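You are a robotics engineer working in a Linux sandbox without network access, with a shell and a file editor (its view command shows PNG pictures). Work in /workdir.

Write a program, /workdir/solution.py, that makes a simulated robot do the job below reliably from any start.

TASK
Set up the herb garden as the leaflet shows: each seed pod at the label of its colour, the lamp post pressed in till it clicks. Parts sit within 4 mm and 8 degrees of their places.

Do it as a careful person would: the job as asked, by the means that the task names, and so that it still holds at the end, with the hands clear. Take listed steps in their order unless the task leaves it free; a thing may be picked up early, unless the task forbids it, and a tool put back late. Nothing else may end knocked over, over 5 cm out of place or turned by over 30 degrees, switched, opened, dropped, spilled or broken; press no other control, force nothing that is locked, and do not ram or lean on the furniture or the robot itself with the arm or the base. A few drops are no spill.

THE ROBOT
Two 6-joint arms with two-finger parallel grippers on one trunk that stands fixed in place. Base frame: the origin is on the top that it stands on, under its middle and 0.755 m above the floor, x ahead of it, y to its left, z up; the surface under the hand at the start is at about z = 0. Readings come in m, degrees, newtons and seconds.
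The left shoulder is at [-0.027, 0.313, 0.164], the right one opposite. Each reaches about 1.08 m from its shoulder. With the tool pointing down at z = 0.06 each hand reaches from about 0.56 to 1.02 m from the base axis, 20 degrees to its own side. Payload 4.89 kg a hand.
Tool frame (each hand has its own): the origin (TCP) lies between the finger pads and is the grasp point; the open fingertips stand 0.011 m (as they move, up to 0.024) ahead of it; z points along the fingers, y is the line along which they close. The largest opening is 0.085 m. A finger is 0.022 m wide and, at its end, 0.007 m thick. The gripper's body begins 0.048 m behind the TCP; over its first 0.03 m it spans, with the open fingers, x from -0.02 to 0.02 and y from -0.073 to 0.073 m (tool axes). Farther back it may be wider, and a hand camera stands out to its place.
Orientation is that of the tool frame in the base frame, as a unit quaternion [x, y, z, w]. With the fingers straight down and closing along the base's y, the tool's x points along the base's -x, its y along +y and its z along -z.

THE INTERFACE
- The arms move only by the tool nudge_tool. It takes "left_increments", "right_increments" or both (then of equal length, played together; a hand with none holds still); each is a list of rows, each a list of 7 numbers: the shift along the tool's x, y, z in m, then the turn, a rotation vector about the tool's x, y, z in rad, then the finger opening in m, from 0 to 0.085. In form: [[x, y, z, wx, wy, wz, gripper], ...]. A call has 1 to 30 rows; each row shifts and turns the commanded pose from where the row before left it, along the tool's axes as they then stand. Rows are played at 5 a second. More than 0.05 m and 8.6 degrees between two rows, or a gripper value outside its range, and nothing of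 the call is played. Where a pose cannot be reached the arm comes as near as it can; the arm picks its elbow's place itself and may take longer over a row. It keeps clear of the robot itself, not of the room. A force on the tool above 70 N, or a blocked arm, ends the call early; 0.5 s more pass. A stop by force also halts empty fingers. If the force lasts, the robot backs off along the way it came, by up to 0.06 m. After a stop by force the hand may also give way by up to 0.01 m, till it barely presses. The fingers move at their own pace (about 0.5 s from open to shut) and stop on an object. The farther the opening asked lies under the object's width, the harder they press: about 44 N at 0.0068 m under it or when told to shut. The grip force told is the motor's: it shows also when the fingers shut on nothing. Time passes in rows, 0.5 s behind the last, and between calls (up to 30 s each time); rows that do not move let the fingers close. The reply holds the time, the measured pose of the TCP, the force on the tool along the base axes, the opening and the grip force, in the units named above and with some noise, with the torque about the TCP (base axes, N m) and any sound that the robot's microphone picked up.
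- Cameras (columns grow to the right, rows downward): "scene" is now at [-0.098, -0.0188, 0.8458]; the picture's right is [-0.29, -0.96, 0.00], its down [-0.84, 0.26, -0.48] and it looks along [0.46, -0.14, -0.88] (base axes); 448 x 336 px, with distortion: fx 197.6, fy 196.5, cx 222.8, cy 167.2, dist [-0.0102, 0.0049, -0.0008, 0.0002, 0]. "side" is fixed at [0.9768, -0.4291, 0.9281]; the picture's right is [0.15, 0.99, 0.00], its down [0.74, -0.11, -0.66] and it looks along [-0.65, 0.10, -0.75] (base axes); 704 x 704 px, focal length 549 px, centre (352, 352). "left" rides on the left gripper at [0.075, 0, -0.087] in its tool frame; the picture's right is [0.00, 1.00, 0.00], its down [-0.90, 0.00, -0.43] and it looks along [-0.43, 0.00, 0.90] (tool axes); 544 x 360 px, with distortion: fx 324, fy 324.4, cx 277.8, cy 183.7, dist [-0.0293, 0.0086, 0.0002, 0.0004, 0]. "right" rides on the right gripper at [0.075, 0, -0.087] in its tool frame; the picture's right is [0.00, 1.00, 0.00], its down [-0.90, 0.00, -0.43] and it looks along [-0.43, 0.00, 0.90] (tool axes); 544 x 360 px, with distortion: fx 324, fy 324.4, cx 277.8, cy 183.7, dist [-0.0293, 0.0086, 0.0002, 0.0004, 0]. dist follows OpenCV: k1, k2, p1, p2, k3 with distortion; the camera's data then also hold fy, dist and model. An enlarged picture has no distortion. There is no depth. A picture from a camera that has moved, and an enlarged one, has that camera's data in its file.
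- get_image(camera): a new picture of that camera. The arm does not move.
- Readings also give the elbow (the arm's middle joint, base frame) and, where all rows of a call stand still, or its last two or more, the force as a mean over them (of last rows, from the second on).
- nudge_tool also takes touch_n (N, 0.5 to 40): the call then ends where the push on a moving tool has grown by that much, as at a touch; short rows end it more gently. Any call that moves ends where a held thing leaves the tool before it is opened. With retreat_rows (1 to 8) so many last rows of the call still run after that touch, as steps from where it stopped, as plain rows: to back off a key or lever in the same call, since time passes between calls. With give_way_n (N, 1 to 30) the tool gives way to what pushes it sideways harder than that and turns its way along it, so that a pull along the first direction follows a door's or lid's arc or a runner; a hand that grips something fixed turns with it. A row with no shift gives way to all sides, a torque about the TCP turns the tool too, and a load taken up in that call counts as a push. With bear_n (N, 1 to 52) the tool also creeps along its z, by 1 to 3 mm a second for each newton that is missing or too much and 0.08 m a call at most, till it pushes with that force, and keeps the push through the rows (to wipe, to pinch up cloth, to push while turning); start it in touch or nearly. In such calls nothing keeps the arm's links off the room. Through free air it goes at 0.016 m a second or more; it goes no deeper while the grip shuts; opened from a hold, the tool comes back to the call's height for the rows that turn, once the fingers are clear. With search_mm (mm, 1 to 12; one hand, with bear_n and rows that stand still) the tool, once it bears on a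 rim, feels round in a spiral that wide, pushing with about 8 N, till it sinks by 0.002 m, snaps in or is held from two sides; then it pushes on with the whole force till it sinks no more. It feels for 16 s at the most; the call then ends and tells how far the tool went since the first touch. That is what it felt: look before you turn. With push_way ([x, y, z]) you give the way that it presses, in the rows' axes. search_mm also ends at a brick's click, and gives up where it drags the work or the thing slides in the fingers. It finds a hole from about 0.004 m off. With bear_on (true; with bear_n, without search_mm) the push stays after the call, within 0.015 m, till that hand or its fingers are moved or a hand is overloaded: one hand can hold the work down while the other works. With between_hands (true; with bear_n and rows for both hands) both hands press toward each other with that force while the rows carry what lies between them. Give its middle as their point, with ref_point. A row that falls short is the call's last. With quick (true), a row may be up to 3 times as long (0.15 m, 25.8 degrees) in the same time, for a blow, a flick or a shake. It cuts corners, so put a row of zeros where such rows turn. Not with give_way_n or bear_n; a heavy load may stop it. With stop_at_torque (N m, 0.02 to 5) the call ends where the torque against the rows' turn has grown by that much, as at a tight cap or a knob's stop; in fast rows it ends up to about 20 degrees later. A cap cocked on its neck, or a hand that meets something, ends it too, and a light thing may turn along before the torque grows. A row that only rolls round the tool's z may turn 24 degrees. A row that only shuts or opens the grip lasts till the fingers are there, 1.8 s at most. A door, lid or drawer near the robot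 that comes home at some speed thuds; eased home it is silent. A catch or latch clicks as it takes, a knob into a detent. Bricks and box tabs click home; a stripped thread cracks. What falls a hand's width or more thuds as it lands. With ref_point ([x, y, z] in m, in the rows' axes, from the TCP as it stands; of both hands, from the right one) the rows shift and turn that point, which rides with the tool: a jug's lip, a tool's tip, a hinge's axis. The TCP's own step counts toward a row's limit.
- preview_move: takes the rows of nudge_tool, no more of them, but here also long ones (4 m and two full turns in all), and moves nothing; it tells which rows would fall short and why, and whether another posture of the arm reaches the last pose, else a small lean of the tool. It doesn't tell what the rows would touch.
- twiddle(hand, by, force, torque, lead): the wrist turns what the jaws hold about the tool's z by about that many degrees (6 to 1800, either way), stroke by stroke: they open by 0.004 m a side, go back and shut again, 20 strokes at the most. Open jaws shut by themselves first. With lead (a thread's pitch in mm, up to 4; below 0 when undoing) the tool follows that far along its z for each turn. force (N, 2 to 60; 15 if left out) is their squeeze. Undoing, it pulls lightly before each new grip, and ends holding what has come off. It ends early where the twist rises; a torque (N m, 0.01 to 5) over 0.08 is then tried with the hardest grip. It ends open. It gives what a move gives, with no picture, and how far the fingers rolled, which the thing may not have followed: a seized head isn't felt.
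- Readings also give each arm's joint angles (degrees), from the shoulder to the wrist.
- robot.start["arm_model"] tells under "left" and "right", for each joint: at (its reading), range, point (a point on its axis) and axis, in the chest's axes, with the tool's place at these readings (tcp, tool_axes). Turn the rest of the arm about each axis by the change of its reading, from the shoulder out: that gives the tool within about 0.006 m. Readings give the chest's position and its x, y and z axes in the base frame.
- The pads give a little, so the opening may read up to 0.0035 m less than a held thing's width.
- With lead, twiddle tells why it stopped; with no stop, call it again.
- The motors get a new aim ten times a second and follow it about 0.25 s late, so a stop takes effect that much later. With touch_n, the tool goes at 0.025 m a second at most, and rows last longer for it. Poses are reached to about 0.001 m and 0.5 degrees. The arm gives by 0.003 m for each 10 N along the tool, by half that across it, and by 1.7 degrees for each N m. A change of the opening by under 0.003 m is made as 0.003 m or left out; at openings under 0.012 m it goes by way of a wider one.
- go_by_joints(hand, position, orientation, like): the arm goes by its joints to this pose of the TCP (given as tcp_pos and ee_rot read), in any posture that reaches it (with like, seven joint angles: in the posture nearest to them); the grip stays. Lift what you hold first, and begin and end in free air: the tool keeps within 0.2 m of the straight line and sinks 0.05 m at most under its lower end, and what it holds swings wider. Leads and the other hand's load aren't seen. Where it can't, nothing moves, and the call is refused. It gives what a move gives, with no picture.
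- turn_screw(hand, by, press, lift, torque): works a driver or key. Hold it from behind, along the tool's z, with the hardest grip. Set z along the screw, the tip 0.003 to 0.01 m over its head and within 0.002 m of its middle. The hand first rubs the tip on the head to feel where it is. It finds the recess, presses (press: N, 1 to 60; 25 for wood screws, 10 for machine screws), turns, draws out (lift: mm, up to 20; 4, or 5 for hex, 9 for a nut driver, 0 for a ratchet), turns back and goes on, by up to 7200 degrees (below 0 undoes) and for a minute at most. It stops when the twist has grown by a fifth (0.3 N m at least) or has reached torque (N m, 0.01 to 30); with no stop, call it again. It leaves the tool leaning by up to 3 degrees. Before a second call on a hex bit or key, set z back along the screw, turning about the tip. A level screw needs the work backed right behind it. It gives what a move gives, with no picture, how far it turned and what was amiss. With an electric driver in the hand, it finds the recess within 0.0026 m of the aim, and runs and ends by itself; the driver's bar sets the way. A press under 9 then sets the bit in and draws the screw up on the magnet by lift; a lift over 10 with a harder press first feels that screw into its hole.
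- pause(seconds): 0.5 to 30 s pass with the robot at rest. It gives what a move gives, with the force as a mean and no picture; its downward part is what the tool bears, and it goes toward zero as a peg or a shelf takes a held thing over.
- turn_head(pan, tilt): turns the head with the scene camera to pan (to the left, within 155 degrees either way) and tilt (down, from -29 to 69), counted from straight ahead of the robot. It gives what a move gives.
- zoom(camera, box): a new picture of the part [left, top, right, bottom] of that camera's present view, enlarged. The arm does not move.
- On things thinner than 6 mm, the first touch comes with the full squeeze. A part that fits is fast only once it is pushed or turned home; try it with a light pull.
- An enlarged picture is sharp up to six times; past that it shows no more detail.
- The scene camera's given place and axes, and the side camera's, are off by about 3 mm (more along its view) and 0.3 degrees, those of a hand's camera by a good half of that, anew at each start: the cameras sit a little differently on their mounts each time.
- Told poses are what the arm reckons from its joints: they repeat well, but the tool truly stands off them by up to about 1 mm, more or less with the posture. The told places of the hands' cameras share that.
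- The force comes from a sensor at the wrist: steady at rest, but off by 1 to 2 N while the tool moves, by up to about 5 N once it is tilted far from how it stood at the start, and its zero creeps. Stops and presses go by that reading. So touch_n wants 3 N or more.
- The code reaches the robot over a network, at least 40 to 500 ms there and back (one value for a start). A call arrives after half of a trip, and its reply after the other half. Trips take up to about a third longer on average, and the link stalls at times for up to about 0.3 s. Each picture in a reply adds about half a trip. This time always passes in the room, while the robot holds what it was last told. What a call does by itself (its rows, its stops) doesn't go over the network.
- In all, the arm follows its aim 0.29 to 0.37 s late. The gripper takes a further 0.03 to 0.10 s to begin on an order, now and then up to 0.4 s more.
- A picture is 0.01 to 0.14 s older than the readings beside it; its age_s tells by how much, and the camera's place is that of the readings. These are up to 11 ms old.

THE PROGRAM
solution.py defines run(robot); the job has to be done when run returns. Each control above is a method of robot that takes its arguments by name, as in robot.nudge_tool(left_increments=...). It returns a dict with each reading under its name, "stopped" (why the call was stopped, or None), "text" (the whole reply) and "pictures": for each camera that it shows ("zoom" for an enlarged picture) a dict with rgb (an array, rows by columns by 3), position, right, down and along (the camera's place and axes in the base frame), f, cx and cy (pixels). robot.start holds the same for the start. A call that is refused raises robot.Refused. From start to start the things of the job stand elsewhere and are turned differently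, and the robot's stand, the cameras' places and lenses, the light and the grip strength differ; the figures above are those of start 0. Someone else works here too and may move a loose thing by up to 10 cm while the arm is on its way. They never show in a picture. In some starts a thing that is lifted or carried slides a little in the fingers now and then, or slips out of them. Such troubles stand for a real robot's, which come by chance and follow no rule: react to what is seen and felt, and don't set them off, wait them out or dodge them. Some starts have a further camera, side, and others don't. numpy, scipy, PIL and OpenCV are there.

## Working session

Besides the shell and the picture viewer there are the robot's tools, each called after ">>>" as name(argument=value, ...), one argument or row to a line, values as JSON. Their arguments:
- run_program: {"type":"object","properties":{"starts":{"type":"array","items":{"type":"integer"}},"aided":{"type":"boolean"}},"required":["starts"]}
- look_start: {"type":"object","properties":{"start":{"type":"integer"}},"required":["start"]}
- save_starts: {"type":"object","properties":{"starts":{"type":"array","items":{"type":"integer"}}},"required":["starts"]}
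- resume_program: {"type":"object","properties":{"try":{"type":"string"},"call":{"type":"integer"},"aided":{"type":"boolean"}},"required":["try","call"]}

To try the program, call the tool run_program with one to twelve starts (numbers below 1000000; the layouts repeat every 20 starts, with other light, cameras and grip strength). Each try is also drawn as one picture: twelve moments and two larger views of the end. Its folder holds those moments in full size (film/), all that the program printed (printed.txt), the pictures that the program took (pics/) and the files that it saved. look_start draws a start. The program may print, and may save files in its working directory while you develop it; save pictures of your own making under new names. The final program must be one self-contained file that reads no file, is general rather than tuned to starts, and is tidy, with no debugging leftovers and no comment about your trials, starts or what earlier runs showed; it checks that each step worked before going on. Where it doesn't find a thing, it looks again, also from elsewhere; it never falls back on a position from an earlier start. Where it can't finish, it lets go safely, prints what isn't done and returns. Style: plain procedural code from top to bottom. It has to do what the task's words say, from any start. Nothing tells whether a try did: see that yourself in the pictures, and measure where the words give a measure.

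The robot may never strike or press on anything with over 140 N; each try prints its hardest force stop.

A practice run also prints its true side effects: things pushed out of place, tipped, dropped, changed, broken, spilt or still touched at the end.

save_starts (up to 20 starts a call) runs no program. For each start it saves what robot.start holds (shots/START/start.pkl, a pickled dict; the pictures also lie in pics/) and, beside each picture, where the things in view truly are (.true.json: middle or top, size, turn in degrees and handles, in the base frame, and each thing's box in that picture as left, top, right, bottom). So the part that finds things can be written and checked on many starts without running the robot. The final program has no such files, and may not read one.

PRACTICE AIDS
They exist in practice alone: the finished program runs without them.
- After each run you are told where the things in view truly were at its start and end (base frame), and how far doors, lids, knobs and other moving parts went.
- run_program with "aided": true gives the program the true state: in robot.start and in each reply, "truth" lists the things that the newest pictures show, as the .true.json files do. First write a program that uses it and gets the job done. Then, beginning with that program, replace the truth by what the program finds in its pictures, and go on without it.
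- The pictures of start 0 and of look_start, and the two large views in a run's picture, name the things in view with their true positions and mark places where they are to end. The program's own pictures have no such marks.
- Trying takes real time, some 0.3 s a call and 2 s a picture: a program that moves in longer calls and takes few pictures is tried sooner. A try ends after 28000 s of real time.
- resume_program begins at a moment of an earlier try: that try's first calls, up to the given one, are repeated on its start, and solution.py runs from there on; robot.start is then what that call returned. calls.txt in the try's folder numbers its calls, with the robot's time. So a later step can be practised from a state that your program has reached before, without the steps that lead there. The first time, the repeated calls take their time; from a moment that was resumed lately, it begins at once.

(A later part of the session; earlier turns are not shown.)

```bash
cd /workdir; cat src/b_motion.py
```

```text
# ---------------------------------------------------------------- arms and cameras

SIDES = {"left": 1, "right": -1}
WRIST_BACK, WRIST_LINK, WRIST_ASIDE, WRIST_RADIUS = 242, 100, 134, 62
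WIDE = 85
# At this height the empty hand crosses over everything.
HIGH = 285
NOMINAL_CAMERA = pose((75, 0, -87)) @ pose(pitch=-25.59) @ pose(yaw=90)
state = {}


class Unfinished(Exception):
    """The job cannot go on."""


def begin(robot):
    start = robot.start
    if RESUME: state.update(robot=robot, reading=robot.pause(seconds=0.5)); return  # dbg
    state.update(robot=robot, reading=start, lens=start["pictures"], mount={hand: np.eye(4) for hand in SIDES},
                 opening={hand: WIDE for hand in SIDES}, loose={hand: [] for hand in SIDES},
                 spots={hand: [] for hand in SIDES}, calibrated=[], busy=None, clicked=False,
                 placed={"tank": dict(kind="tank", offset=pose()), "pen": dict(kind="pen", offset=pose((*PEN, 0))),
                         "socket": dict(kind="socket", offset=pose((*SOCKET, 0)))})
    state["aim"] = {hand: measured(hand) for hand in SIDES}
    state["base"] = {hand: 1000 * np.add(start["arm_model"][hand]["point"][0], start["chest position"])[:2]
                     for hand in SIDES}


def measured(hand):
    result = pose(1000 * np.array(state["reading"][hand + "_tcp_pos"]))
    result[:3, :3] = Rotation.from_quat(state["reading"][hand + "_ee_rot"]).as_matrix()
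    return result


def width_of(hand):
    return 1000 * state["reading"][hand + "_width"]


def tool(point, yaw=0, lean=0):
    """A hand that points down. With a lean it tips about its closing line, the wrist away from the camera."""
    return pose(point, yaw, lean) @ np.diag([-1.0, 1, -1, 1])


def from_base(hand, frame):
    return carried(frame, (0, 0, -WRIST_BACK))[:2] - state["base"][hand]


def arm_bearing(hand, frame):
    x, y = from_base(hand, frame)
    return np.degrees(np.arctan2(y, x) + SIDES[hand] * np.arcsin(min(1, WRIST_ASIDE / np.hypot(x, y))))


def wrist_turn(hand, frame):
    """How far the last joint stands from the middle of its range."""
    return wrapped(np.degrees(np.arctan2(-frame[0, 1], frame[1, 1])) - arm_bearing(hand, frame))


def arm_normal(hand, frame):
    bearing = np.radians(arm_bearing(hand, frame))
    return np.array([-np.sin(bearing), np.cos(bearing), 0])


def wrist_joints(hand, frame):
    """The middles of the wrist's three housings."""
    normal, centre = arm_normal(hand, frame), carried(frame, (0, 0, -WRIST_BACK))
    back = np.cross(normal, frame[:3, 2])
    first = centre + WRIST_LINK * back / np.linalg.norm(back)
    return np.array([centre, first, first + SIDES[hand] * WRIST_ASIDE * normal])


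def between(hand, first, last, stride, turn):
    """Poses from the first to the last: round the arm's base, and turning the way that the last joint allows."""
    spin = wrist_turn(hand, last) + arm_bearing(hand, last) - wrist_turn(hand, first) - arm_bearing(hand, first)
    tip = np.r_[0, 0, 0, untwist(inverse(pose(yaw=spin) @ first) @ last)[3:]]
    near, far = (complex(*from_base(hand, frame)) for frame in (first, last))
    count = max(1, int(np.ceil(max(abs(spin) / turn, np.linalg.norm((last - first)[:3, 3]) / stride))))
    while True:
        path = [first]
        for share in np.arange(1, count + 1) / count:
            onward = pose(yaw=share * spin) @ first @ twist(share * tip)
            wrist = near * (far / near) ** share
            onward[:2, 3] += (wrist.real, wrist.imag) - from_base(hand, onward)
            onward[2, 3] = first[2, 3] + share * (last[2, 3] - first[2, 3])
            path.append(onward)
        steps = np.array([untwist(inverse(one) @ other) for one, other in zip(path, path[1:])])
        if (np.linalg.norm(steps.reshape(-1, 2, 3), axis=2) <= (stride, turn)).all():
            return path, steps
        count += 1 + count // 10


def rows_through(hand, targets, stride, turn=8.0, rest=1):
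    rows, opening = [], state["opening"][hand] / 1000
    for first, last in zip([state["aim"][hand], *targets], targets):
        steps = np.vstack([between(hand, first, last, stride, turn)[1], np.zeros((rest, 6))])
        rows += np.c_[steps[:, :3] / 1000, np.radians(steps[:, 3:]), np.full(len(steps), opening)].tolist()
    return rows


def play(hand, rows, **options):
    """Play rows, and draw the pose that is taken to be commanded toward the measured one.
    Returns whether all rows ran without a stop."""
    done = True
    for first in range(0, len(rows), 30):
        try:
            reading = state["robot"].nudge_tool(**{hand + "_increments": rows[first:first + 30]}, **options)
            state.update(reading=reading, clicked=state["clicked"] or bool(re.search("heard:.*(snap|click)", reading["text"])))
            done = not reading["stopped"] and "out of reach" not in reading["text"]
        except state["robot"].Refused:
            done = False
        if not done:
            break
    shift, turn = untwist(inverse(state["aim"][hand]) @ measured(hand)).reshape(2, 3)
    state["aim"][hand] = state["aim"][hand] @ twist(np.r_[shift * (0.6 if done and np.linalg.norm(shift) < 1.5 else 1),
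                                                          turn * (0.3 if np.linalg.norm(turn) < 0.8 else 1)])
    return done


def move(hand, *targets, opening=None, stride=40, **options):
    """Move through the targets, by so many mm a row. Returns whether the hand got there."""
    if opening is not None:
        state["opening"][hand] = opening
    rows = rows_through(hand, targets, stride)
    state["aim"][hand] = targets[-1]
    return play(hand, rows, **options)


def set_fingers(hand, opening):
    state["opening"][hand] = opening
    play(hand, [[0.0] * 6 + [opening / 1000]] * 3)


def reachable(hand, targets):
    rows = rows_through(hand, targets, 130, turn=45, rest=0)
    try:
        return "every row is in reach" in state["robot"].preview_move(**{hand + "_increments": rows})["text"]
    except state["robot"].Refused:
        return False


def camera_of(hand):
    return measured(hand) @ NOMINAL_CAMERA @ state["mount"][hand]


def look(hand, points=None, margin=25):
    """A view from the hand's camera: all of it, or enlarged round the given points."""
    lens = state["lens"][hand]
    size = np.array(lens["rgb"].shape[1::-1], float)
    middle, half = size / 2, size / 2
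    if points is not None:
        pixels = project(dict(eye=camera_of(hand), f=lens["f"], centre=np.array([lens["cx"], lens["cy"]])), points)
        low, high = pixels.min(0) - margin, pixels.max(0) + margin
        half = size / 2 * np.clip(((high - low) / size).max(), 0.2, 1)
        middle = np.clip((low + high) / 2, half, size - half)
    window = [int(round(value)) for value in (*(middle - half), *(middle + half))]
    shot = state["robot"].zoom(camera=hand, box=window)["pictures"]["zoom"]
    fingers = solids_at(np.array([box(*b) for b in finger_boxes(width_of(hand))]), measured(hand))
    return make_view(shot, state["mount"][hand], fingers)


def viewing(point, distance, yaw, lean=25.59):
    """The hand's pose at which its camera looks at the point from that far. By default it looks straight down."""
    camera = tool((0, 0, 0), yaw, lean) @ NOMINAL_CAMERA
    return tool(np.array(point) - distance * camera[:3, 2] - camera[:3, 3], yaw, lean)


def in_reach(hand, frame):
    return (255 < np.linalg.norm(from_base(hand, frame)) < 800 and abs(wrist_turn(hand, frame)) < 165
            and abs(arm_normal(hand, frame) @ frame[:3, 2]) < 0.85)


def turn_between(hand, one, other):
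    return abs(wrist_turn(hand, one) + arm_bearing(hand, one) - wrist_turn(hand, other) - arm_bearing(hand, other))


def way_over(start, end, height=HIGH):
    """The poses of a way that rises to the height, crosses and comes down."""
    if apart(start, end) < 12 and np.linalg.norm(untwist(inverse(start) @ end)[3:]) < 10:
        return [end]
    return ([raised(start, height - start[2, 3])] * bool(start[2, 3] < height - 1)
            + [raised(end, height - end[2, 3])] * bool(end[2, 3] < height - 1) + [end])


def travel(hand, end, opening, height=HIGH):
    return move(hand, *way_over(state["aim"][hand], end, height), opening=opening)


def park(hand):
    x, y = state["base"][hand] + ((270, 140) if hand == "left" else (140, -500))
    travel(hand, tool((x, y, 350)), WIDE, 330)


def stand_over(hand, point, distance, yaws, lean=25.59):
    """Bring the camera to look at the point, with the first of these turns of the hand that the arm reaches."""
    for slant in (lean, lean + 12, lean - 12):
        for yaw in yaws:
            target = viewing(point, distance, yaw, slant)
            way = way_over(state["aim"][hand], target)
            if in_reach(hand, target) and reachable(hand, way) and move(hand, *way, opening=WIDE):
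                return True
    return False


def near_turns(hand, yaw=None):
    """Turns of the hand all round, beginning with the given or the present one."""
    if yaw is None:
        yaw = np.degrees(np.arctan2(-state["aim"][hand][0, 1], state["aim"][hand][1, 1]))
    return [yaw + step for step in sorted(range(-150, 181, 30), key=abs)]
```

```bash
cd /workdir; cat src/c_task.py
```

```text
# ---------------------------------------------------------------- finding things

TRAY = 6
KINDS = {"left": ("deck", "lamp", "post", "gauge", "circulator"), "right": ("basket", "pod", "dome")}
FIRST_LOOK = {"left": (375, 150), "right": (390, -465)}
# The share of a part's edges that a picture has to confirm, and points on its top whose colour is checked.
LEAST = {"tank": 0.7, "deck": 0.68, "lamp": 0.7, "post": 0.4, "gauge": 0.42, "circulator": 0.42, "basket": 0.48,
         "pod": 0.48, "dome": 0.4}
FACES = {"basket": np.vstack([ring(13, 46, 5), ring(10, 46, 5)]), "pod": ring(8, 56, 3), "gauge": ring(4, 65, 2),
         "dome": ring(9, 34, 3), "circulator": rectangle(-16, 16, -11, 11, 28, 3), "tank": ring(20, 4, 9),
         "post": rectangle(-6, 6, -4, 4, 190, 1.5), "deck": line((-120, -15, 11), (60, -15, 11), 20),
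         "lamp": line((-120, -55, 31), (120, -55, 31), 20)}
# The ways in which a part may lie when it has fallen: its pitch and roll.
ASKEW = [(0, 0), (12, 0), (-12, 0), (0, 19), (0, -19)]
RESTS = {"basket": [(74, 0), (180, 0)], "pod": [(85, 0), (180, 0)], "dome": [(90, 0), (180, 0)], "gauge": [(86, 0)],
         "post": [(90, 0), (0, 90)], "circulator": [(90, 0), (0, 90), (150, 0), (0, 140)], "deck": ASKEW, "lamp": ASKEW}
# How far a fit may shift and turn a part: one that stands, one that lies, and one that is seen from two sides.
STANDING, LYING, FREE = (20, 20, 1, 0.1, 0.1, 20), (20, 20, 1.5, 4, 4, 20), (10, 10, 10, 10, 10, 10)


def paint(view, frame, points):
    return sample(view["smooth"], project(view, carried(frame, points[:, :3]))[None])


def colours(view, frame, points):
    """Hue, saturation and brightness at points of a part."""
    return cv2.cvtColor(paint(view, frame, points), cv2.COLOR_RGB2HSV)[0]


def hue_of(shades):
    """The hue of the stronger colours among these."""
    return np.degrees(np.angle((shades[:, 1] ** 3 * np.exp(1j * np.radians(shades[:, 0]))).sum()))


def face_of(kind, frame):
    """Points that show a part's colour: on its top if it stands, else inside it."""
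    return FACES[kind][:, :3] - (0, 0, 9 * (tilt_of(frame) > 30))


def stands_out(view, kind, frame):
    """Whether a part's top is of one colour, and differs from what lies round it."""
    within, without = (paint(view, frame, FACES[kind][:, :3] * scale)[0] for scale in (1, (1.6, 1.8, 1)))
    scatter = np.linalg.norm(within - np.median(within, axis=0), axis=1)
    return np.percentile(np.linalg.norm(within - without, axis=1), 25) > max(12, np.percentile(scatter, 75))


def looks_like(view, kind, frame):
    face, lying = face_of(kind, frame), tilt_of(frame) > 30
    if inside(view, project(view, carried(frame, face))).mean() < (0.9 if SHAPES[kind]["size"] < 100 else 0.4):
        return False
    shades = colours(view, frame, face)
    hue, (saturation, value) = hue_of(shades), np.median(shades[:, 1:], axis=0)
    if kind == "basket":
        return np.percentile(shades[:, 2], 10) < 80 and saturation < 0.5
    if kind == "pod":
        dotted = lying or colours(view, frame, ring(1.5, 56, 1))[:, 2].mean() < 0.85 * value
        return saturation > 0.18 and value > 90 and dotted
    if kind == "gauge":
        return abs(hue - 27) < 18 and saturation > 0.3 and value > 150
    if kind == "circulator":
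        grey = saturation < (0.15 if 55 < hue < 170 else 0.36)
        return value < 180 and grey and (lying or stands_out(view, kind, frame))
    if kind == "post":
        return value > 120 and saturation < 0.2 and (lying or stands_out(view, kind, frame))
    return saturation < 0.3 and value > 90


def solids_of(parts):
    return np.concatenate([NOTHING] + [solids_at(SHAPES[part["kind"]]["solids"], part["frame"]) for part in parts])


def clearance(points, solids):
    """How near the points come to the solids."""
    return gaps(points, solids).min() if len(solids) else np.inf


def body_of(part):
    return carried(part["frame"], bulk(part["kind"]))


def lowest(kind, frame):
    return carried(frame, bulk(kind))[:, 2].min()


def resting(kind, pitch, roll, floor):
    """A part's pose when it lies so on a floor of that height, with its middle over the origin."""
    frame = pose(pitch=pitch, roll=roll)
    return shifted(frame, (*-middle_of(kind, frame)[:2], floor - lowest(kind, frame)))


def frame_of(name):
    return state["tank"] @ state["placed"][name]["offset"]


def assembly(without=()):
    """The tank and all that is in place."""
    return [dict(kind=part["kind"], frame=frame_of(name)) for name, part in state["placed"].items()
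            if name not in without and part["kind"] not in ("socket", *without)]


def landmark():
    """What shows where the garden stands: the tank, till the deck covers it."""
    return "deck" if "deck" in state["placed"] else "tank"


def note_pose(name, frame):
    """Note where a part of the garden was seen. The tank and the deck take all the rest along."""
    if name in ("tank", "deck"):
        tank = frame @ inverse(state["placed"][name]["offset"])
        state["tank"] = pose((*tank[:2, 3], 0), yaw_of(tank))
    else:
        state["placed"][name]["offset"] = inverse(state["tank"]) @ frame


def corners(kind, frame, margin=0):
    size = SHAPES[kind]["size"] + margin
    return carried(frame, list(itertools.product((-size, size), (-size, size), (0, SHAPES[kind]["height"]))))


def search(view, kind, rests, known, near=None):
    """The parts of a kind that a picture shows resting in these ways beside the known things, the clearest first.
    Those at places where a closer look has found nothing come last."""
    solids, hits, big = solids_of(known), [], SHAPES[kind]["size"] > 100
    for rest in rests:
        spread = STANDING if tilt_of(rest) < 1 else LYING
        for rough in scan(view, kind, rest, 8 if big else 60, near):
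            if clearance(carried(rough, np.vstack([FACES[kind][:, :3] - (0, 0, 2), (0, 0, 2)])), solids) > 0:
                frame, quality = fit([view], kind, rough, spread, 9 if big else 3.5)
                if quality > LEAST[kind] - 0.1 and looks_like(view, kind, frame):
                    frame, quality = fit([view], kind, frame, spread, 1.0, solids)
                    hits.append(dict(kind=kind, frame=frame, quality=quality, views=[],
                                     doubts=sum(alike(kind, frame, other) for other in state["doubts"][kind]),
                                     hue=hue_of(colours(view, frame, face_of(kind, frame)))))
    found = []
    for hit in sorted(hits, key=lambda entry: 0.25 * entry["doubts"] - entry["quality"]):
        if hit["quality"] > LEAST[kind] and hit["doubts"] < 2:
            found += [hit] * (not any(alike(kind, hit["frame"], other["frame"], 1.5) for other in found))
    return found


def alike(kind, one, other, sizes=0.7):
    """Whether a part at these two poses has its middle and its top at about the same places."""
    points = [(0, 0, SHAPES[kind]["height"] / 2), (0, 0, SHAPES[kind]["height"])]
    return np.linalg.norm(carried(one, points) - carried(other, points), axis=1).max() < sizes * SHAPES[kind]["size"]


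def spot(view, kind, guess, slack, others, rise=1.0, least=0.35):
    """Find a part within so many mm of where it is expected."""
    part = SHAPES[kind]
    pitch = max(1.0, slack / 12)
    turn = np.degrees(1.5 * pitch / part["size"])
    yaws = np.arange(-4, 5) * turn if part["period"] else [0]
    rough = sweep(view, kind, [guess @ pose(yaw=yaw) for yaw in yaws], grid(slack, pitch), pitch, others, 3)
    fits = [fit([view], kind, frame, (2, 2, rise, 0.1, 0.1, 3), 1.5 * pitch, others, least=least)
            for frame in [guess] + rough]
    return max(fits, key=lambda hit: hit[1] * (1.2 if hit is fits[0] else 1))


def sight(view, name, slack, others=NOTHING):
    """Bring the pose of a part of the garden up to date. Returns whether the picture shows it about where it was."""
    kind = state["placed"][name]["kind"]
    others = np.concatenate([others, solids_of(assembly(without=(name, "tank", "pen")))])
    frame, quality = spot(view, kind, frame_of(name), slack, others, 0.1, 0.12)
    dbg('sight', name, untwist(inverse(frame_of(name)) @ frame), quality)  # dbg
    if quality > 0.4:
        note_pose(name, frame)
    return quality > 0.4


def garden_in(view):
    """The pose of the tank, or of the deck on it with all that it bears, as a picture shows it, or None."""
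    kind, best, rating = landmark(), None, LEAST[landmark()]
    for rough in scan(view, kind, state["placed"][kind]["offset"], 8):
        frame, cover = fit([view], kind, rough, STANDING, 9)[0], NOTHING
        if kind == "deck":
            change = frame @ inverse(frame_of(kind))
            if abs(yaw_of(change)) > 90:
                continue
            cover = solids_at(solids_of(assembly(without=("tank", "pen", "deck"))), change)
        frame, quality = fit([view], kind, frame, STANDING, 2, cover)
        if quality > rating and looks_like(view, kind, frame):
            best, rating = frame, quality
    dbg('garden', *([] if best is None else [best[:2, 3], yaw_of(best), rating]))  # dbg
    return best


def find_garden(hand):
    """Search the table for the garden, and look at it from right above."""
    middle = state["tank"][:2, 3] if "tank" in state else np.array([330, -130])
    places = [middle + step for step in ((0, 0), (0, 150), (0, -150), (120, 0), (-110, 0))]
    for _ in range(9):
        if places and stand_over(hand, (*places[0], 70), 420, near_turns(hand, 0)):
            frame = garden_in(look(hand))
            if frame is not None and np.linalg.norm(frame[:2, 3] - places[0]) < 45:
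                note_pose(landmark(), frame)
                return
            places[1:1] = [frame[:2, 3]] if frame is not None else []
        del places[:1]
    raise Unfinished(f"the {landmark()} was not found")


def adjust(sights, frame):
    """The camera's pose on its mount and the thing's pose that agree best with several sights of that thing,
    and how many pixels its edges then miss by."""
    spread, total = np.array([2, 2, 2, 0.25, 0.25, 0.25, 20, 20, 0.1, 0.05, 0.05, 10]), np.zeros(12)
    pivot, moved = pose(frame[:3, 3]), frame
    for tolerance in (5, 2, 1, 0.5, 0.3):
        rows, offsets = [], []
        for view, model, normals, seen in sights:
            view["eye"], points = view["told"] @ twist(total[:6]), carried(moved, model)
            rows.append(np.c_[-leverage(view, points, normals, view["eye"]), leverage(view, points, normals, pivot)])
            offsets.append(seen - (project(view, points) * normals).sum(1))
        offsets = np.concatenate(offsets)
        total += solve(np.vstack(rows), offsets, np.ones(len(offsets)), tolerance, total, spread)
        moved = pivot @ twist(total[6:]) @ inverse(pivot) @ frame
    return twist(total[:6]), moved, np.median(abs(offsets))


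def edges_seen(view, kind, frame, others):
    """The edge points of a thing that a picture shows, with their normals and places in it, or None."""
    frame = spot(view, kind, frame, 8, others, 3)[0]
    frame, quality = fit([view], kind, frame, (5, 5, 5, 0.5, 0.5, 2), 1.0, others)
    if quality < 0.55:
        return None
    points, normals, offsets, found, _ = nearest_edges(view, kind, frame, 0.7, others)
    seen = (project(view, points) * normals).sum(1) + offsets
    return view, carried(inverse(frame), points[found]), normals[found], seen[found]


def calibrate(hand):
    """Work out how the camera sits on the hand, from views of the garden from several sides."""
    kind = landmark()
    frame, sights = frame_of(kind), []
    bearing = arm_bearing(hand, tool(frame[:3, 3]))
    for turn, lean, distance, aside in ((0, 25, 400, 40), (-100, 8, 300, -30), (20, 0, 300, 0), (110, 30, 300, 30),
                                        (-50, 15, 350, 0), (60, 10, 350, -30)):
        middle = carried(frame, (aside, 0, SHAPES[kind]["height"]))
        if len(sights) < 4 and stand_over(hand, middle, distance, near_turns(hand, bearing + turn), lean):
            seen = edges_seen(look(hand), kind, frame, solids_of(assembly(without=("tank", "pen", "deck"))))
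            sights += [seen] if seen else []
    if len(sights) < 3:
        return False
    mount, frame, miss = adjust(sights, frame)
    dbg('cal', hand, untwist(mount), untwist(inverse(frame_of(kind)) @ frame), miss, len(sights))  # dbg
    if miss < 0.5:
        state["mount"][hand] = mount
        note_pose(kind, frame)
    return miss < 0.5


def read_labels(hand):
    """The hue of the label at each hole."""
    for yaw in (0, 90, -90, 180):
        if stand_over(hand, carried(frame_of("deck"), (0, -20, 26)), 380, near_turns(hand, yaw_of(state["tank"]) + yaw)):
            view = look(hand)
            if not sight(view, "deck", 8):
                find_garden(hand)
                continue
            hues = []
            for x, _ in HOLES:
                points = rectangle(x - 20, x + 20, -50, -42, 26, 2)[:, :3]
                there = carried(frame_of("deck"), points)
                seen = inside(view, project(view, there)) & ~hidden(there, view["eye"][:3, 3], view["fingers"], 2)
                if seen.mean() > 0.4:
                    hues.append(hue_of(colours(view, frame_of("deck"), points[seen])))
            dbg('labels', np.array(hues))  # dbg
            if len(hues) == len(HOLES) and all(abs(wrapped(a - b)) > 20 for a, b in itertools.combinations(hues, 2)):
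                return np.array(hues)
    raise Unfinished("the labels could not be read")


def wanted(part, step):
    """Whether a part serves for the step: a pod has to be of its label's colour."""
    if part["kind"] != step["kind"]:
        return False
    return part["kind"] != "pod" or abs(wrapped(state["labels"] - part["hue"])).argmin() == step["hole"]


def unaccounted(hand, kind):
    """How many parts of a kind are neither in place nor known to lie somewhere."""
    return (sum(step["kind"] == kind and step["name"] not in state["placed"] for step in STEPS)
            - sum(part["kind"] == kind for part in state["loose"][hand]))


def bystanders(hand, part=None):
    return [other for other in state["loose"][hand] + assembly() if other is not part]


def examine(hand, part, view):
    """Work out from two near views how a fallen part lies. Returns whether it is there."""
    kind, others = part["kind"], solids_of(bystanders(hand, part))
    pitch = 4 if SHAPES[kind]["size"] > 100 else 1.5
    for lean, turn in ((25, 0), (0, 90)):
        middle = middle_of(kind, part["frame"])
        ray = (middle - view["eye"][:3, 3]) / np.linalg.norm(middle - view["eye"][:3, 3])
        if not stand_over(hand, middle, 380, [yaw + turn for yaw in near_turns(hand)], lean):
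            return False
        view = look(hand, corners(kind, part["frame"], 30))
        part["views"].append(view)
        ways = [[pose(middle) @ twist(np.r_[0, 0, 0, tilt]) @ pose(-middle) @ part["frame"] for tilt in grid(16, 8)]]
        ways += [[pose(middle, yaw, *rest) @ pose(-middle_of(kind, pose())) for yaw in range(0, 360, 15)]
                 for rest in [(0, 0), *RESTS[kind]] if SHAPES[kind]["height"] > SHAPES[kind]["size"]]
        shifts = np.vstack([grid(2 * pitch, pitch) + depth * ray for depth in np.arange(-30, 31, pitch)])
        rough = [frame for frames in ways for frame in sweep(view, kind, frames, shifts, pitch, others, 5)]
        fits = [fit(part["views"], kind, frame, FREE, 2 * pitch, others) for frame in [part["frame"]] + rough]
        part["frame"], part["quality"] = max(fits, key=lambda hit: hit[1] - 0.2 * (lowest(kind, hit[0]) < -2))
        dbg('examine', kind, middle_of(kind, part['frame']), 'tilt', tilt_of(part['frame']), 'low', body_of(part)[:, 2].min(), part['quality'], looks_like(view, kind, part['frame']))  # dbg
        if part["quality"] < 0.5 or not looks_like(view, kind, part["frame"]):
            return False
    part["hue"] = hue_of(colours(view, part["frame"], face_of(kind, part["frame"])))
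    return lowest(kind, part["frame"]) > -4


def find_fallen(hand, step, view):
    """Search a view for the step's part lying on the table, on the garden, or leaning against that."""
    kind, known = step["kind"], bystanders(hand)
    hits = search(view, kind, [resting(kind, *rest, TRAY / 2) for rest in RESTS[kind]], known)
    hits += search(view, kind, [resting(kind, *rest, floor) for rest in {(0, 0), *RESTS[kind]} for floor in (45, 82)],
                   known, carried(state["tank"], bulk("tank")))
    dbg('fallen', *['(%.0f,%.0f,%.0f)%.0f/%.2f' % (*middle_of(kind, p['frame']), tilt_of(p['frame']), p['quality']) for p in sorted(hits, key=lambda hit: -hit['quality'])[:8]])  # dbg
    for part in sorted([hit for hit in hits if wanted(hit, step)], key=lambda hit: -hit["quality"])[:3]:
        seen_at = part["frame"]
        if examine(hand, part, view) and wanted(part, step):
            return part
        state["doubts"][kind].append(seen_at)
    return None


def overviews(hand):
    """Views of the hand's side of the table, of where a part fell, and of all round."""
    (x, y), side = FIRST_LOOK[hand], SIDES[hand]
    places = [(x, y, 0)] + [(*place, 0) for place in state["falls"][-1:]] + [(x, y - 150 * side, 90)]
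    places += [(*state["tank"][:2, 3], 0), (x, y + 120 * side, -90), (x + 120, y, 0), (x - 120, y, 0),
               (480, -100, 90), (200, -100, -90)]
    for x, y, yaw in places:
        if stand_over(hand, (x, y, 0), 450, near_turns(hand, yaw + 45 * (1 + side))):
            yield look(hand)


def survey(hand, step):
    """Look over the loose parts, from more places if need be, and return one for the step.
    After a fall, the part that fell comes first."""
    loose = state["loose"][hand] = []
    for count, view in enumerate(overviews(hand)):
        for kind in KINDS[hand]:
            if unaccounted(hand, kind) > 0:
                loose += search(view, kind, [pose((0, 0, TRAY))], bystanders(hand))[:unaccounted(hand, kind)]
        dbg('seen', *['%s(%.0f,%.0f)%.2f' % (p['kind'][:3], *p['frame'][:2, 3], p['quality']) for p in loose])  # dbg
        if "far" not in state and loose:
            state["far"] = max(body_of(part)[:, 0].max() for part in loose)
        fitting = [part for part in loose if wanted(part, step)]
        if fitting and (not state["falls"] or unaccounted(hand, step["kind"]) <= 0 or count > 2):
            return max(fitting, key=lambda part: part["frame"][0, 3] + 100 * part["quality"] - 500 * part["doubts"])
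        fallen = find_fallen(hand, step, view) if count or state["falls"] else None
        if fallen:
            loose.append(fallen)
            return fallen
    return None
```

```bash
cd /workdir; cat src/d_work.py
```

```text
# ---------------------------------------------------------------- taking and carrying a part

def hold_at(point, deep, width, play, squeeze, yaws=range(0, 360, 15)):
    """A way to hold a part: where, how far the fingertips reach down past that, the width there, the open fingers'
    play to each side, how far under the width they shut, and the turns of the hand."""
    return dict(point=point, deep=deep, width=width, play=play, squeeze=squeeze, yaws=yaws)


HOLDS = {
    "circulator": [hold_at((0, 0, 33), 4.2, 10.2, 6, 11), hold_at((0, 0, 16), 9, 29.5, 6, 8, (0, 180)),
                   hold_at((0, 0, 16), 9, 39.5, 6, 8, (90, 270))],
    "deck": [hold_at((0, -46, 19), 7, 18, 7, 18, (0, 180))],
    "gauge": [hold_at((0, 0, 56), 17, 18.8, 7, 8)],
    "basket": [hold_at((0, 0, 35.5), 13.5, 42.8, 4.5, 5.5)],
    "pod": [hold_at((0, 0, 45), 13, 24.9, 6, 5.5)],
    "dome": [hold_at((0, 0, 13), 10, 42.2, 4, 5.5)],
    "post": [hold_at((0, 0, 160), 15, 12, 9, 12, (0, 180)), hold_at((0, 0, 160), 15, 16, 9, 12, (90, 270))],
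    "lamp": [hold_at((0, -6, 22), 16, 22.7, 7, 22, (90, 270))],
}
# Up to this height a part ends sunk in what it goes into, so that the fingertips cannot follow it there.
SUNK = {"gauge": 50, "basket": 34, "pod": 43}


def open_width(grip):
    return grip["width"] + 2 * grip["play"]


@functools.lru_cache
def hand_points(opening):
    """Points on the fingers, the gripper's body and the camera, in the tool frame."""
    body = [(-20, 20, -70, 70, -78, -48), (-38, 38, -45, 45, -150, -78), (45, 105, -30, 30, -120, -70)]
    return np.vstack([box_edges(*b, 4) for b in finger_boxes(opening)] + [box_edges(*b, 10) for b in body])[:, :3]


@functools.lru_cache
def grips_on(kind):
    """All grips on a part, with the hand's pose in the part's frame, in families that differ in the hand's turn only."""
    families = []
    for (rank, hold), lean in itertools.product(enumerate(HOLDS[kind]), range(-170, 181, 10)):
        sin, cos = abs(np.sin(np.radians(lean))), abs(np.cos(np.radians(lean)))
        full = max(0, hold["deep"] - 11 * sin) / max(cos, 0.4) if abs(lean) < 80 else 7
        for depth in [full] + [depth for depth in (7, 4.5, 2, 0) if depth < full - 1]:
            family = [dict(hold, kind=kind, yaw=yaw, depth=depth, shallow=depth < full,
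                           cost=2 * rank + 0.4 * (hold["deep"] - full) + full - depth,
                           hand=tool(hold["point"], yaw, lean) @ pose((0, 0, depth - fingertip(hold["width"]))))
                      for yaw in hold["yaws"]]
            points = hand_points(open_width(hold))
            families.append([grip for grip in family
                             if clearance(carried(grip["hand"], points), SHAPES[kind]["solids"]) > 0.5])
    return families


def short_of_seat(grip, held):
    """How high over its seat a part is when the fingertips are just clear of what it goes into."""
    tips = carried(inverse(held), [(x, 0, fingertip(grip["width"])) for x in (-11, 11)])
    return max(0, SUNK.get(grip["kind"], -99) + 1.5 - tips[:, 2].min())


def backdrop(x):
    """How high the leaflet, which leans behind the farthest parts, may stand at this distance."""
    return np.minimum(2 * (x - state["far"] - 35), 270)


def room_for(hand, frame, grip, solids, floor):
    """How near the open hand and the wrist come to the things about them, up to 8 mm."""
    local = hand_points(open_width(grip))
    points, joints = carried(frame, local), wrist_joints(hand, frame)
    if ((points[:, 2] < np.maximum(floor + 1.5, backdrop(points[:, 0]))).any()
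            or (joints[:, 2] < WRIST_RADIUS + np.maximum(45, backdrop(joints[:, 0] + 40))).any()):
        return -1
    near = solids[gaps(frame[None, :3, 3], solids)[0] < 170]
    return min(clearance(points[local[:, 2] < fingertip(grip["width"]) - 2], near),
               clearance(joints, solids) - WRIST_RADIUS, 8)


def cells(points):
    return tuple(np.clip(points[:, :2] / 5 + 250, 0, 499).astype(int).T)


def skyline(hand, part):
    """A map of how high things stand, for carrying the part. A part that is unaccounted for may stand anywhere."""
    ground = max([40 if hand == "left" else 20]
                 + [TRAY + SHAPES[kind]["height"] for kind in KINDS[hand] if unaccounted(hand, kind) > 0])
    heights = np.tile(np.maximum(ground, backdrop(5 * (np.arange(500.0) - 250)))[:, None], 500)
    for other in bystanders(hand, part):
        points = body_of(other)
        np.maximum.at(heights, cells(points), points[:, 2])
    return cv2.dilate(heights, cv2.getStructuringElement(cv2.MORPH_ELLIPSE, (7, 7)))


def way_above(hand, heights, load, stops):
    """The poses of a way through the stops that keeps the load and the wrist just over the heights."""
    legs = [between(hand, first, last, 8, 2)[0][:-1] for first, last in zip(stops, stops[1:])]
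    path, needs = [*itertools.chain(*legs), stops[-1]], []
    underside = np.vstack([ring(0.7 * WRIST_RADIUS, -0.7 * WRIST_RADIUS, 20)[:, :3], (0, 0, -WRIST_RADIUS)])
    for frame in path:
        points = np.vstack([carried(frame, load), *(joint + underside for joint in wrist_joints(hand, frame))])
        needs.append(frame[2, 3] + 8 + (heights[cells(points)] - points[:, 2]).max())
    needs[0], needs[-1] = max(needs[0], stops[0][2, 3]), max(needs[-1], stops[-1][2, 3])
    needs = np.maximum(needs[1:], needs[:-1])
    levels = np.minimum(np.maximum.accumulate(needs), np.maximum.accumulate(needs[::-1])[::-1])
    levels = levels.max() - (levels.max() - levels) // 25 * 25
    way, leg_of = [], np.repeat(range(len(legs)), [len(leg) for leg in legs])
    for (level, _), span in itertools.groupby(range(len(levels)), key=lambda at: (levels[at], leg_of[at])):
        span = list(span)
        way += [raised(frame, level - frame[2, 3]) for frame in (path[span[0]], path[span[-1] + 1])]
    return way


def low_way(hand, part, grip, held, start, end):
    """The lowest way to carry the part, straight or round the near side. It ends at or above the end."""
    heights = skyline(hand, part)
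    load = np.vstack([carried(held, bulk(part["kind"])), hand_points(grip["width"])])
    path = between(hand, start, end, 20, 5)[0]
    ways = [way_above(hand, heights, load, [start, end])]
    for back, turning in itertools.product((50, 85, 115), (True, False)):
        vias = [shifted(path[int(share * len(path))], (-back, 0, 0)) for share in (0.25, 0.8)]
        vias = [via if turning else shifted(start, (via - start)[:3, 3]) for via in vias]
        if apart(start, end) > 150 and all(in_reach(hand, via) and carried(via, load)[:, 0].min() > 90 for via in vias):
            ways.append(way_above(hand, heights, load, [start, *vias, end]))
    return min(ways, key=lambda way: max(frame[2, 3] for frame in way) + 30 * (way is not ways[0]))


def openings(hand, family, frame, sunk, solids, limit):
    """The grips of a family that the hand can take on a part at this pose, tilted no more than the limit:
    each with the hand's pose, its room and what that pose costs."""
    found = []
    for grip in family:
        at = raised(frame, sunk and short_of_seat(grip, inverse(grip["hand"]))) @ grip["hand"]
        tilt = 180 - tilt_of(at)
        if tilt < limit and (limit > 45 or not grip["shallow"]) and in_reach(hand, at):
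            room = room_for(hand, at, grip, solids, lowest(grip["kind"], frame))
            cost = tilt / 16 + (tilt / 45) ** 2 + 1.5 * (at[2, 0] < -0.1) - 0.3 * room
            cost += 8 * sum(abs(at - other)[:3].max() < 12 and abs(at - other)[:3, :3].max() < 0.3 for other in state["misses"])
            found += [(grip, at, room, cost)] * bool(room > 0.5)
    return found


def plan(hand, part, ends, sunk, limit):
    """Choose a grip on the part and one of the ends for it: in reach, with room, and with little tilting and turning.
    Returns the grip and the part's pose at that end, or None."""
    period, solids, options = SHAPES[part["kind"]]["period"], solids_of(bystanders(hand, part)), []
    for family in grips_on(part["kind"]):
        picks = openings(hand, family, part["frame"], False, solids, limit)
        for end in ends if picks else []:
            puts = openings(hand, family, end, sunk, solids, limit)
            for (grip, pick, room, cost), (other, put, other_room, other_cost) in itertools.product(picks, puts):
                if period == 0 or (grip["yaw"] - other["yaw"]) % period == 0:
                    turning = turn_between(hand, state["aim"][hand], pick) + turn_between(hand, pick, put)
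                    total = grip["cost"] + cost + other_cost + turning / 120 - min(room, other_room)
                    total += 6 * (part["kind"] == "lamp" and grip["yaw"] == 90)
                    options.append((total, grip, pick, put, end @ pose(yaw=other["yaw"] - grip["yaw"])))
    refused = collections.Counter()
    for total, grip, pick, put, end in sorted(options, key=lambda option: option[0]):
        keys = [tuple(np.round(frame[:3, :3] / 0.2).ravel()) + (frame is pick,) for frame in (pick, put)]
        if refused.total() < 80 and max(refused[key] for key in keys) < 3:
            way = low_way(hand, part, grip, inverse(grip["hand"]), pick, put)
            if reachable(hand, way_over(state["aim"][hand], pick) + way + [put]):
                dbg('plan', part['kind'], 'at', part['frame'][:3, 3], 'cost', total, 'depth', grip['depth'], 'tilts', 180 - tilt_of(pick), 180 - tilt_of(put), 'turns', wrist_turn(hand, pick), wrist_turn(hand, put), 'refused', refused.total() // 2)  # dbg
                return grip, end
            refused.update(keys)
    dbg('no plan', len(options), limit, refused.total() // 2)  # dbg
    return None


def holding(hand, grip):
    return state["reading"][hand + "_grip_force"] > 4 and abs(width_of(hand) - grip["width"] + 1) < 3


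def hover_height(part, grip):
    """How far over its grip the hand is well clear of the part."""
    return body_of(part)[:, 2].max() - carried(part["frame"] @ grip["hand"], (0, 0, fingertip(grip["width"])))[2] + 25


def confirm(hand, part, grip):
    """Look at the part from just above its grip, and note how it lies. Returns whether it is there."""
    kind, others = part["kind"], solids_of(bystanders(hand, part))
    if not travel(hand, raised(part["frame"] @ grip["hand"], hover_height(part, grip)), min(WIDE, open_width(grip) + 20)):
        return False
    view = look(hand, corners(kind, part["frame"], 8))
    frame, quality = spot(view, kind, part["frame"], 8, others, 3, 0.2)
    dbg('hover', kind, frame[:3, 3], 'moved', untwist(inverse(part['frame']) @ frame), quality)  # dbg
    if quality < (0.6 if kind == "dome" else 0.45) or not (part["views"] or looks_like(view, kind, frame)):
        return False
    if part["views"]:
        part["frame"] = fit([*part["views"], view], kind, frame, FREE, 1.5, others)[0]
    else:
        frame[2, 3] = TRAY * (frame[2, 3] > 3.5)
        part["frame"] = fit([view], kind, frame, (5, 5, 0.1, 0.1, 0.1, 3), 2, others)[0]
    return True


def let_go(hand, part, grip):
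    set_fingers(hand, open_width(grip))
    move(hand, raised(state["aim"][hand], hover_height(part, grip)), stride=15)


def grasp(hand, part, grip):
    """Come down on the part and shut the fingers. Returns its pose in the hand, or None."""
    pick = part["frame"] @ grip["hand"]
    move(hand, raised(pick, hover_height(part, grip) - 15), opening=open_width(grip))
    if move(hand, pick, stride=5, touch_n=5) or measured(hand)[2, 3] < pick[2, 3] + np.clip(grip["depth"], 2.5, 7):
        set_fingers(hand, max(0, grip["width"] - grip["squeeze"]))
        dbg('grip', width_of(hand), state['reading'][hand + '_grip_force'], untwist(inverse(pick) @ measured(hand)), state['reading'][hand + '_wrist_force'])  # dbg
        if holding(hand, grip):
            held = inverse(measured(hand)) @ part["frame"]
            held[1, 3] -= carried(held, grip["point"])[1]
            return held
    let_go(hand, part, grip)
    return None


def carry(hand, part, grip, held, frame):
    """Carry the held part to this pose, or as low over it as is safe. Returns whether it got there."""
    way = low_way(hand, part, grip, held, state["aim"][hand], frame @ inverse(held))
    dbg('way', np.round(np.array([w[2, 3] for w in way[::2]]) - way[0][2, 3] + (way[0] @ held)[2, 3]))  # dbg
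    if sabotage(hand, part, grip, way): return False  # dbg
    return move(hand, *way, stride=22) and holding(hand, grip)


def held_pose(hand, view, kind, held, slide=18):
    """Where the part sits in the hand, as the picture shows it: it may have turned between the pads,
    or slid down by so many mm."""
    at = measured(hand)
    pads, guess = at @ pose((0, 0, fingertip(width_of(hand)) - 10)), at @ held
    spin = 3 if kind == "circulator" else 0.4
    frame, kept = fit([view], kind, guess, (0.7, 0.4, 0.25, 0.2, 0.3, spin), 1.5, pivot=pads, least=2)
    step = np.degrees(1.3 / max(SHAPES[kind]["size"], SHAPES[kind]["height"]))
    starts = [pads @ twist((0, 0, 0, 0, swing, turn)) @ inverse(pads) @ guess
              for swing in np.arange(-(14 // step), 14 // step + 1) * step
              for turn in (np.arange(-15, 16, 2.5) if kind == "circulator" else [0])]
    aside = np.cross(at[:3, 1], (0, 0, 1))
    shifts = np.array([side * aside - (0, 0, down) for side in range(-2, 3) for down in range(-2, slide + 1)])
    best, rating = frame, 1.15 * kept
    for start in [guess] + sweep(view, kind, starts, shifts, 1, view["fingers"], 4):
        slid, quality = fit([view], kind, start, (1, 0.4, 1, 0.5, 2, spin), 1.5, pivot=pads, least=2)
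        change = untwist(inverse(pads) @ slid @ inverse(guess) @ pads)
        quality /= 1 + 0.015 * np.linalg.norm(change)
        if quality > rating:
            best, rating = slid, quality
    dbg('in hand', untwist(inverse(pads) @ frame @ inverse(guess) @ pads), 2 * kept, *(['SLID', untwist(inverse(pads) @ best @ inverse(guess) @ pads), 2 * rating] if best is not frame else []))  # dbg
    return inverse(at) @ best


def set_down(hand, part, grip, held, end):
    """Set the held part down at this pose and let go. Returns whether it was held till then."""
    if not carry(hand, part, grip, held, raised(end, 10)) and not holding(hand, grip):
        return False
    held = held_pose(hand, look(hand), part["kind"], held)
    move(hand, raised(end, 10) @ inverse(held), stride=5, touch_n=5)
    move(hand, raised(end, -4) @ inverse(held), stride=1.5, touch_n=3)
    kept = holding(hand, grip)
    let_go(hand, dict(part, frame=end), grip)
    return kept


# ---------------------------------------------------------------- putting a part in its place

def step_of(name, kind, on, point, entry, slack, hole=None):
    """A step: its part ends at the point in the frame of what it goes on, having gone in by entry.
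    It may be let go so many mm (slack) before that."""
    return dict(name=name, kind=kind, on=on, offset=pose(point), entry=entry, slack=slack, hole=hole,
                hand="left" if kind in KINDS["left"] else "right")


STEPS = [step_of("circulator", "circulator", "pen", (0, 0, 8), 7.8, 3), step_of("deck", "deck", "tank", (0, 0, 70), 6, 1.6),
         step_of("gauge", "gauge", "deck", (*GAUGE_HOLE, -39), 50, 15),
         *(step_of(f"basket {n + 1}", "basket", "deck", (*HOLES[n], -23), 34, 8) for n in range(5)),
         *(step_of(f"pod {n + 1}", "pod", "deck", (*HOLES[n], -19), 43, 10, n) for n in range(5)),
         *(step_of(f"dome {n + 1}", "dome", f"basket {n + 1}", (0, 0, 37), 23, 4) for n in range(5)),
         step_of("post", "post", "socket", (0, 0, 20), 40, 20), step_of("lamp", "lamp", "post", (0, 0, 168), 22, 6)]
# The parts that fit so closely that the hand may have to feel for their places.
CLOSE_FITS = ("circulator", "gauge", "post", "lamp")


def goal_of(step):
    return frame_of(step["on"]) @ step["offset"]


def height_over(hand, held, goal):
    return (inverse(goal) @ measured(hand) @ held)[2, 3]


def sink_to(hand, held, goal, height, stride, touch):
    """Lower the held part straight to that height over its goal. Returns whether it touched nothing."""
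    drop = goal[:3, 2] * (height - height_over(hand, held, goal))
    clear = move(hand, shifted(state["aim"][hand], drop), stride=stride, touch_n=touch)
    dbg('  at', height, untwist(inverse(goal) @ measured(hand) @ held), state['reading'][hand + '_wrist_force'])  # dbg
    return clear


def bear(hand, force, rows, **options):
    """Push straight down with this force."""
    way = (measured(hand)[:3, :3].T @ (0, 0, -1)).tolist()
    play(hand, [[0.0] * 6 + [state["opening"][hand] / 1000]] * rows, bear_n=force, push_way=way, **options)


def line_up(hand, step, part, grip, held, turn):
    """Bring the held part just over its place, correcting by sight. Returns its pose in the hand, or None."""
    kind, on = step["kind"], step["on"]
    over = step["entry"] + (36 if kind == "lamp" else 8)
    # A part that would hide its place from the camera stops beside it first.
    aside = 50 if kind == "deck" else 100 if (kind, grip["yaw"]) == ("lamp", 90) else 0
    if not carry(hand, part, grip, held, goal_of(step) @ turn @ pose((0, aside, over))):
        return None
    view = look(hand)
    held = held_pose(hand, view, kind, held)
    load = [dict(kind=kind, frame=measured(hand) @ held)] * (kind != "dome")
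    seen = any(sight(view, mark, 8, solids_of(load)) for mark in dict.fromkeys((on, landmark())))
    if kind in ("deck", "basket", "pod") and not seen:
        return None
    if not move(hand, raised(goal_of(step) @ turn, over) @ inverse(held), stride=22) or not holding(hand, grip):
        return None
    if kind not in ("deck", "basket", "pod"):
        goal = goal_of(step)
        view = look(hand, np.vstack([carried(goal, grid(30, 30) + (0, 0, z)) for z in (step["entry"] - 10, over + 35)]))
        held = held_pose(hand, view, kind, held, 2)
        load = [dict(kind=kind, frame=measured(hand) @ held)] * (kind != "dome")
        seen = sight(view, on, 3, solids_of(load)) or seen
    return held if seen else None


def insert(hand, step, grip, held, goal):
    """Lower the lined-up part into its place, till it rests or the fingertips can go no farther.
    Returns whether it is in."""
    entry, short, close = step["entry"], short_of_seat(grip, held), step["kind"] in CLOSE_FITS
    if all(move(hand, goal @ pose((0, 0, entry + gap)) @ inverse(held), stride=2.5, touch_n=4) for gap in (5, 2)[not close:]):
        sink_to(hand, held, goal, entry - 4, 1.5, 5)
    for feel in (close, False):
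        if holding(hand, grip) and height_over(hand, held, goal) < entry - 2.5:
            if short > 0:
                sink_to(hand, held, goal, short, 5, 6)
            elif height_over(hand, held, goal) < 8 or sink_to(hand, held, goal, 4, 5, 7):
                sink_to(hand, held, goal, -3, 1.3, 4)
            if height_over(hand, held, goal) < short + step["slack"]:
                return True
        if feel and holding(hand, grip):
            bear(hand, 9, 8, search_mm=3)
            dbg('  felt', untwist(inverse(goal) @ measured(hand) @ held), state['reading'][hand + '_wrist_force'])  # dbg
    return False


def put(hand, step, part, grip, held, turn):
    """Put the held part in its place and let go, or else put it back. Returns whether it went in."""
    for _ in range(5):
        lined_up = line_up(hand, step, part, grip, held, turn)
        if lined_up is None:
            break
        held, goal = lined_up, goal_of(step) @ turn
        if step["kind"] in ("post", "lamp"): checkpoint('over' + step['kind'], held=held, goal=goal)  # dbg
        if insert(hand, step, grip, held, goal):
            let_go(hand, dict(part, frame=goal), grip)
            return True
        if not holding(hand, grip):
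            break
    if holding(hand, grip) and set_down(hand, part, grip, held, part["frame"]):
        state["doubts"][step["kind"]].append(part["frame"])
        find_garden(hand)
    else:
        note_fall(hand)
    return False


def note_fall(hand):
    print("  it slipped out")
    state["falls"].append(measured(hand)[:2, 3])


def seated(hand, step, turn, from_here):
    """Check by sight, from more sides if need be, that the part sits in its place, and note it there."""
    kind, name = step["kind"], step["name"]
    goal = goal_of(step) @ turn
    top = carried(goal, (0, 0, SHAPES[kind]["height"]))
    for lean in [None] * from_here + [15, 5]:
        if lean is None or stand_over(hand, top, 300, [yaw + 120 * (lean == 5) for yaw in near_turns(hand)], lean):
            view = look(hand, corners(kind, goal, 20))
            frame, quality = spot(view, kind, goal, 5, solids_of(assembly(without=(name, "dome"))), 0.3, 0.2)
            miss = untwist(inverse(goal) @ frame)
            dbg('check', miss, quality)  # dbg
            if quality > 0.55 and np.linalg.norm(miss[:3]) < 4:
                frame[2, 3] = goal[2, 3]
                state["placed"][name] = dict(kind=kind, offset=inverse(state["tank"]) @ frame @ inverse(turn))
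                return True
    state["placed"].pop(name, None)
    return False


def stand_up(hand, part):
    """A grip and a pose at which to set down a part that cannot go to its place as it lies, or None:
    upright where another was taken from, or else lying another way."""
    kind, solids = part["kind"], solids_of(bystanders(hand, part))
    places = [(*place, TRAY) for place in state["spots"][hand]] + [(*middle_of(kind, part["frame"])[:2], TRAY)]
    for rest in [(0, 0)] * (kind not in ("gauge", "post")) + RESTS[kind][:1]:
        yaws = [0] if rest == (0, 0) and SHAPES[kind]["period"] == 0 else range(0, 360, 45)
        ends = [pose(place, yaw) @ resting(kind, *rest, 0) for place in places[-4:] for yaw in yaws]
        ends = [end for end in ends if clearance(carried(end, bulk(kind)), solids) > 8
                and abs(end[:3, 2] - part["frame"][:3, 2]).max() + apart(end, part["frame"]) / 50 > 0.8]
        choice = plan(hand, part, ends, False, 92)
        if choice:
            return choice
    return None


def attempt(step):
    """Find the step's part, take it and put it in its place. One that lies awkwardly is only set down anew."""
    hand = step["hand"]
    part = survey(hand, step)
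    if part is None:
        raise Unfinished(f"the {step['name']} was not found")
    goal, seen_at = goal_of(step), part["frame"]
    direct = plan(hand, part, [goal], True, 31) or plan(hand, part, [goal], True, 92)
    grip, end = direct or stand_up(hand, part) or (None, None)
    if grip is None or not confirm(hand, part, grip):
        state["doubts"][step["kind"]].append(seen_at)
        return
    held = grasp(hand, part, grip)
    if held is None:
        state["misses"].append(part["frame"] @ grip["hand"])
        return
    if not part["views"] and not state["falls"] and step["kind"] not in ("gauge", "post", "lamp"):
        state["spots"][hand].append(part["frame"][:2, 3])
    if not direct:
        set_down(hand, part, grip, held, end)
        state["falls"].append(measured(hand)[:2, 3])
    elif put(hand, step, part, grip, held, inverse(goal) @ end):
        move(hand, raised(state["aim"][hand], 40), opening=WIDE)
        if not seated(hand, step, inverse(goal) @ end, True):
            state["falls"].append(measured(hand)[:2, 3])


def press_post(hand):
    """Press on the post's top with the shut fingertips, harder and harder till it clicks."""
    top = carried(frame_of("post"), (0, 0, SHAPES["post"]["height"] + fingertip(0)))
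    for yaw in near_turns(hand)[:3]:
        target = tool(top, yaw)
        if not state["clicked"] and in_reach(hand, target) and travel(hand, raised(target, 12), 0, top[2] + 30):
            move(hand, raised(target, -4), stride=2, touch_n=4)
            for force in range(8, 53, 4):
                if not state["clicked"]:
                    bear(hand, force, 4, bear_on=True)
                    dbg('  press', force, measured(hand)[:3, 3] - top, state['reading'][hand + '_wrist_force'])  # dbg
            move(hand, raised(target, 50), stride=15)
    if not state["clicked"]:
        raise Unfinished("the post did not click")


def domes_in_place(hand):
    """Look at the domes again; any that has come off is to be put on anew."""
    domes = [step for step in STEPS if step["kind"] == "dome"]
    seen = stand_over(hand, carried(frame_of("deck"), (0, 18, 40)), 380, near_turns(hand, yaw_of(state["tank"]) + 90))
    if not seen or not sight(look(hand), "deck", 8):
        find_garden(hand)
    return all([seated(hand, step, pose(), True) for step in domes])


def change_to(hand):
    """Clear the other arm away. At a hand's first turn, find the garden with its camera and calibrate that."""
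    park("left" if hand == "right" else "right")
    state["busy"] = hand
    if hand not in state["calibrated"]:
        for again in range(3):
            if again or "tank" not in state:
                find_garden(hand)
            if calibrate(hand):
                state["calibrated"].append(hand)
                return
        raise Unfinished(f"the {hand} camera could not be calibrated")


def steps_left():
    return [step for step in STEPS if step["name"] not in state["placed"]]


def do_step(step):
    hand, kind = step["hand"], step["kind"]
    state.update(doubts=collections.defaultdict(list), misses=[], falls=[], clicked=False)
    if hand != state["busy"]:
        change_to(hand)
    if kind == "pod" and "labels" not in state:
        state["labels"] = read_labels(hand)
    for _ in range(10):
        if kind == "lamp" and not domes_in_place(hand):
            return
        attempt(step)
        if step["name"] in state["placed"]:
            if kind == "post":
                press_post(hand)
            return
    raise Unfinished(f"the {step['name']} could not be put in")


def run(robot):
    begin(robot)
    restore()  # dbg
    try:
        for _ in range(2 * len(STEPS)):
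            if steps_left():
                print(steps_left()[0]["name"])
                name = steps_left()[0]["name"]  # dbg
                do_step(steps_left()[0])
                checkpoint(name)  # dbg
    except Unfinished as reason:
        print(f"Stopped: {reason}.")
    park(state["busy"])
    print("Not done: " + ", ".join(step["name"] for step in steps_left()) if steps_left() else "The herb garden is set up.")
```

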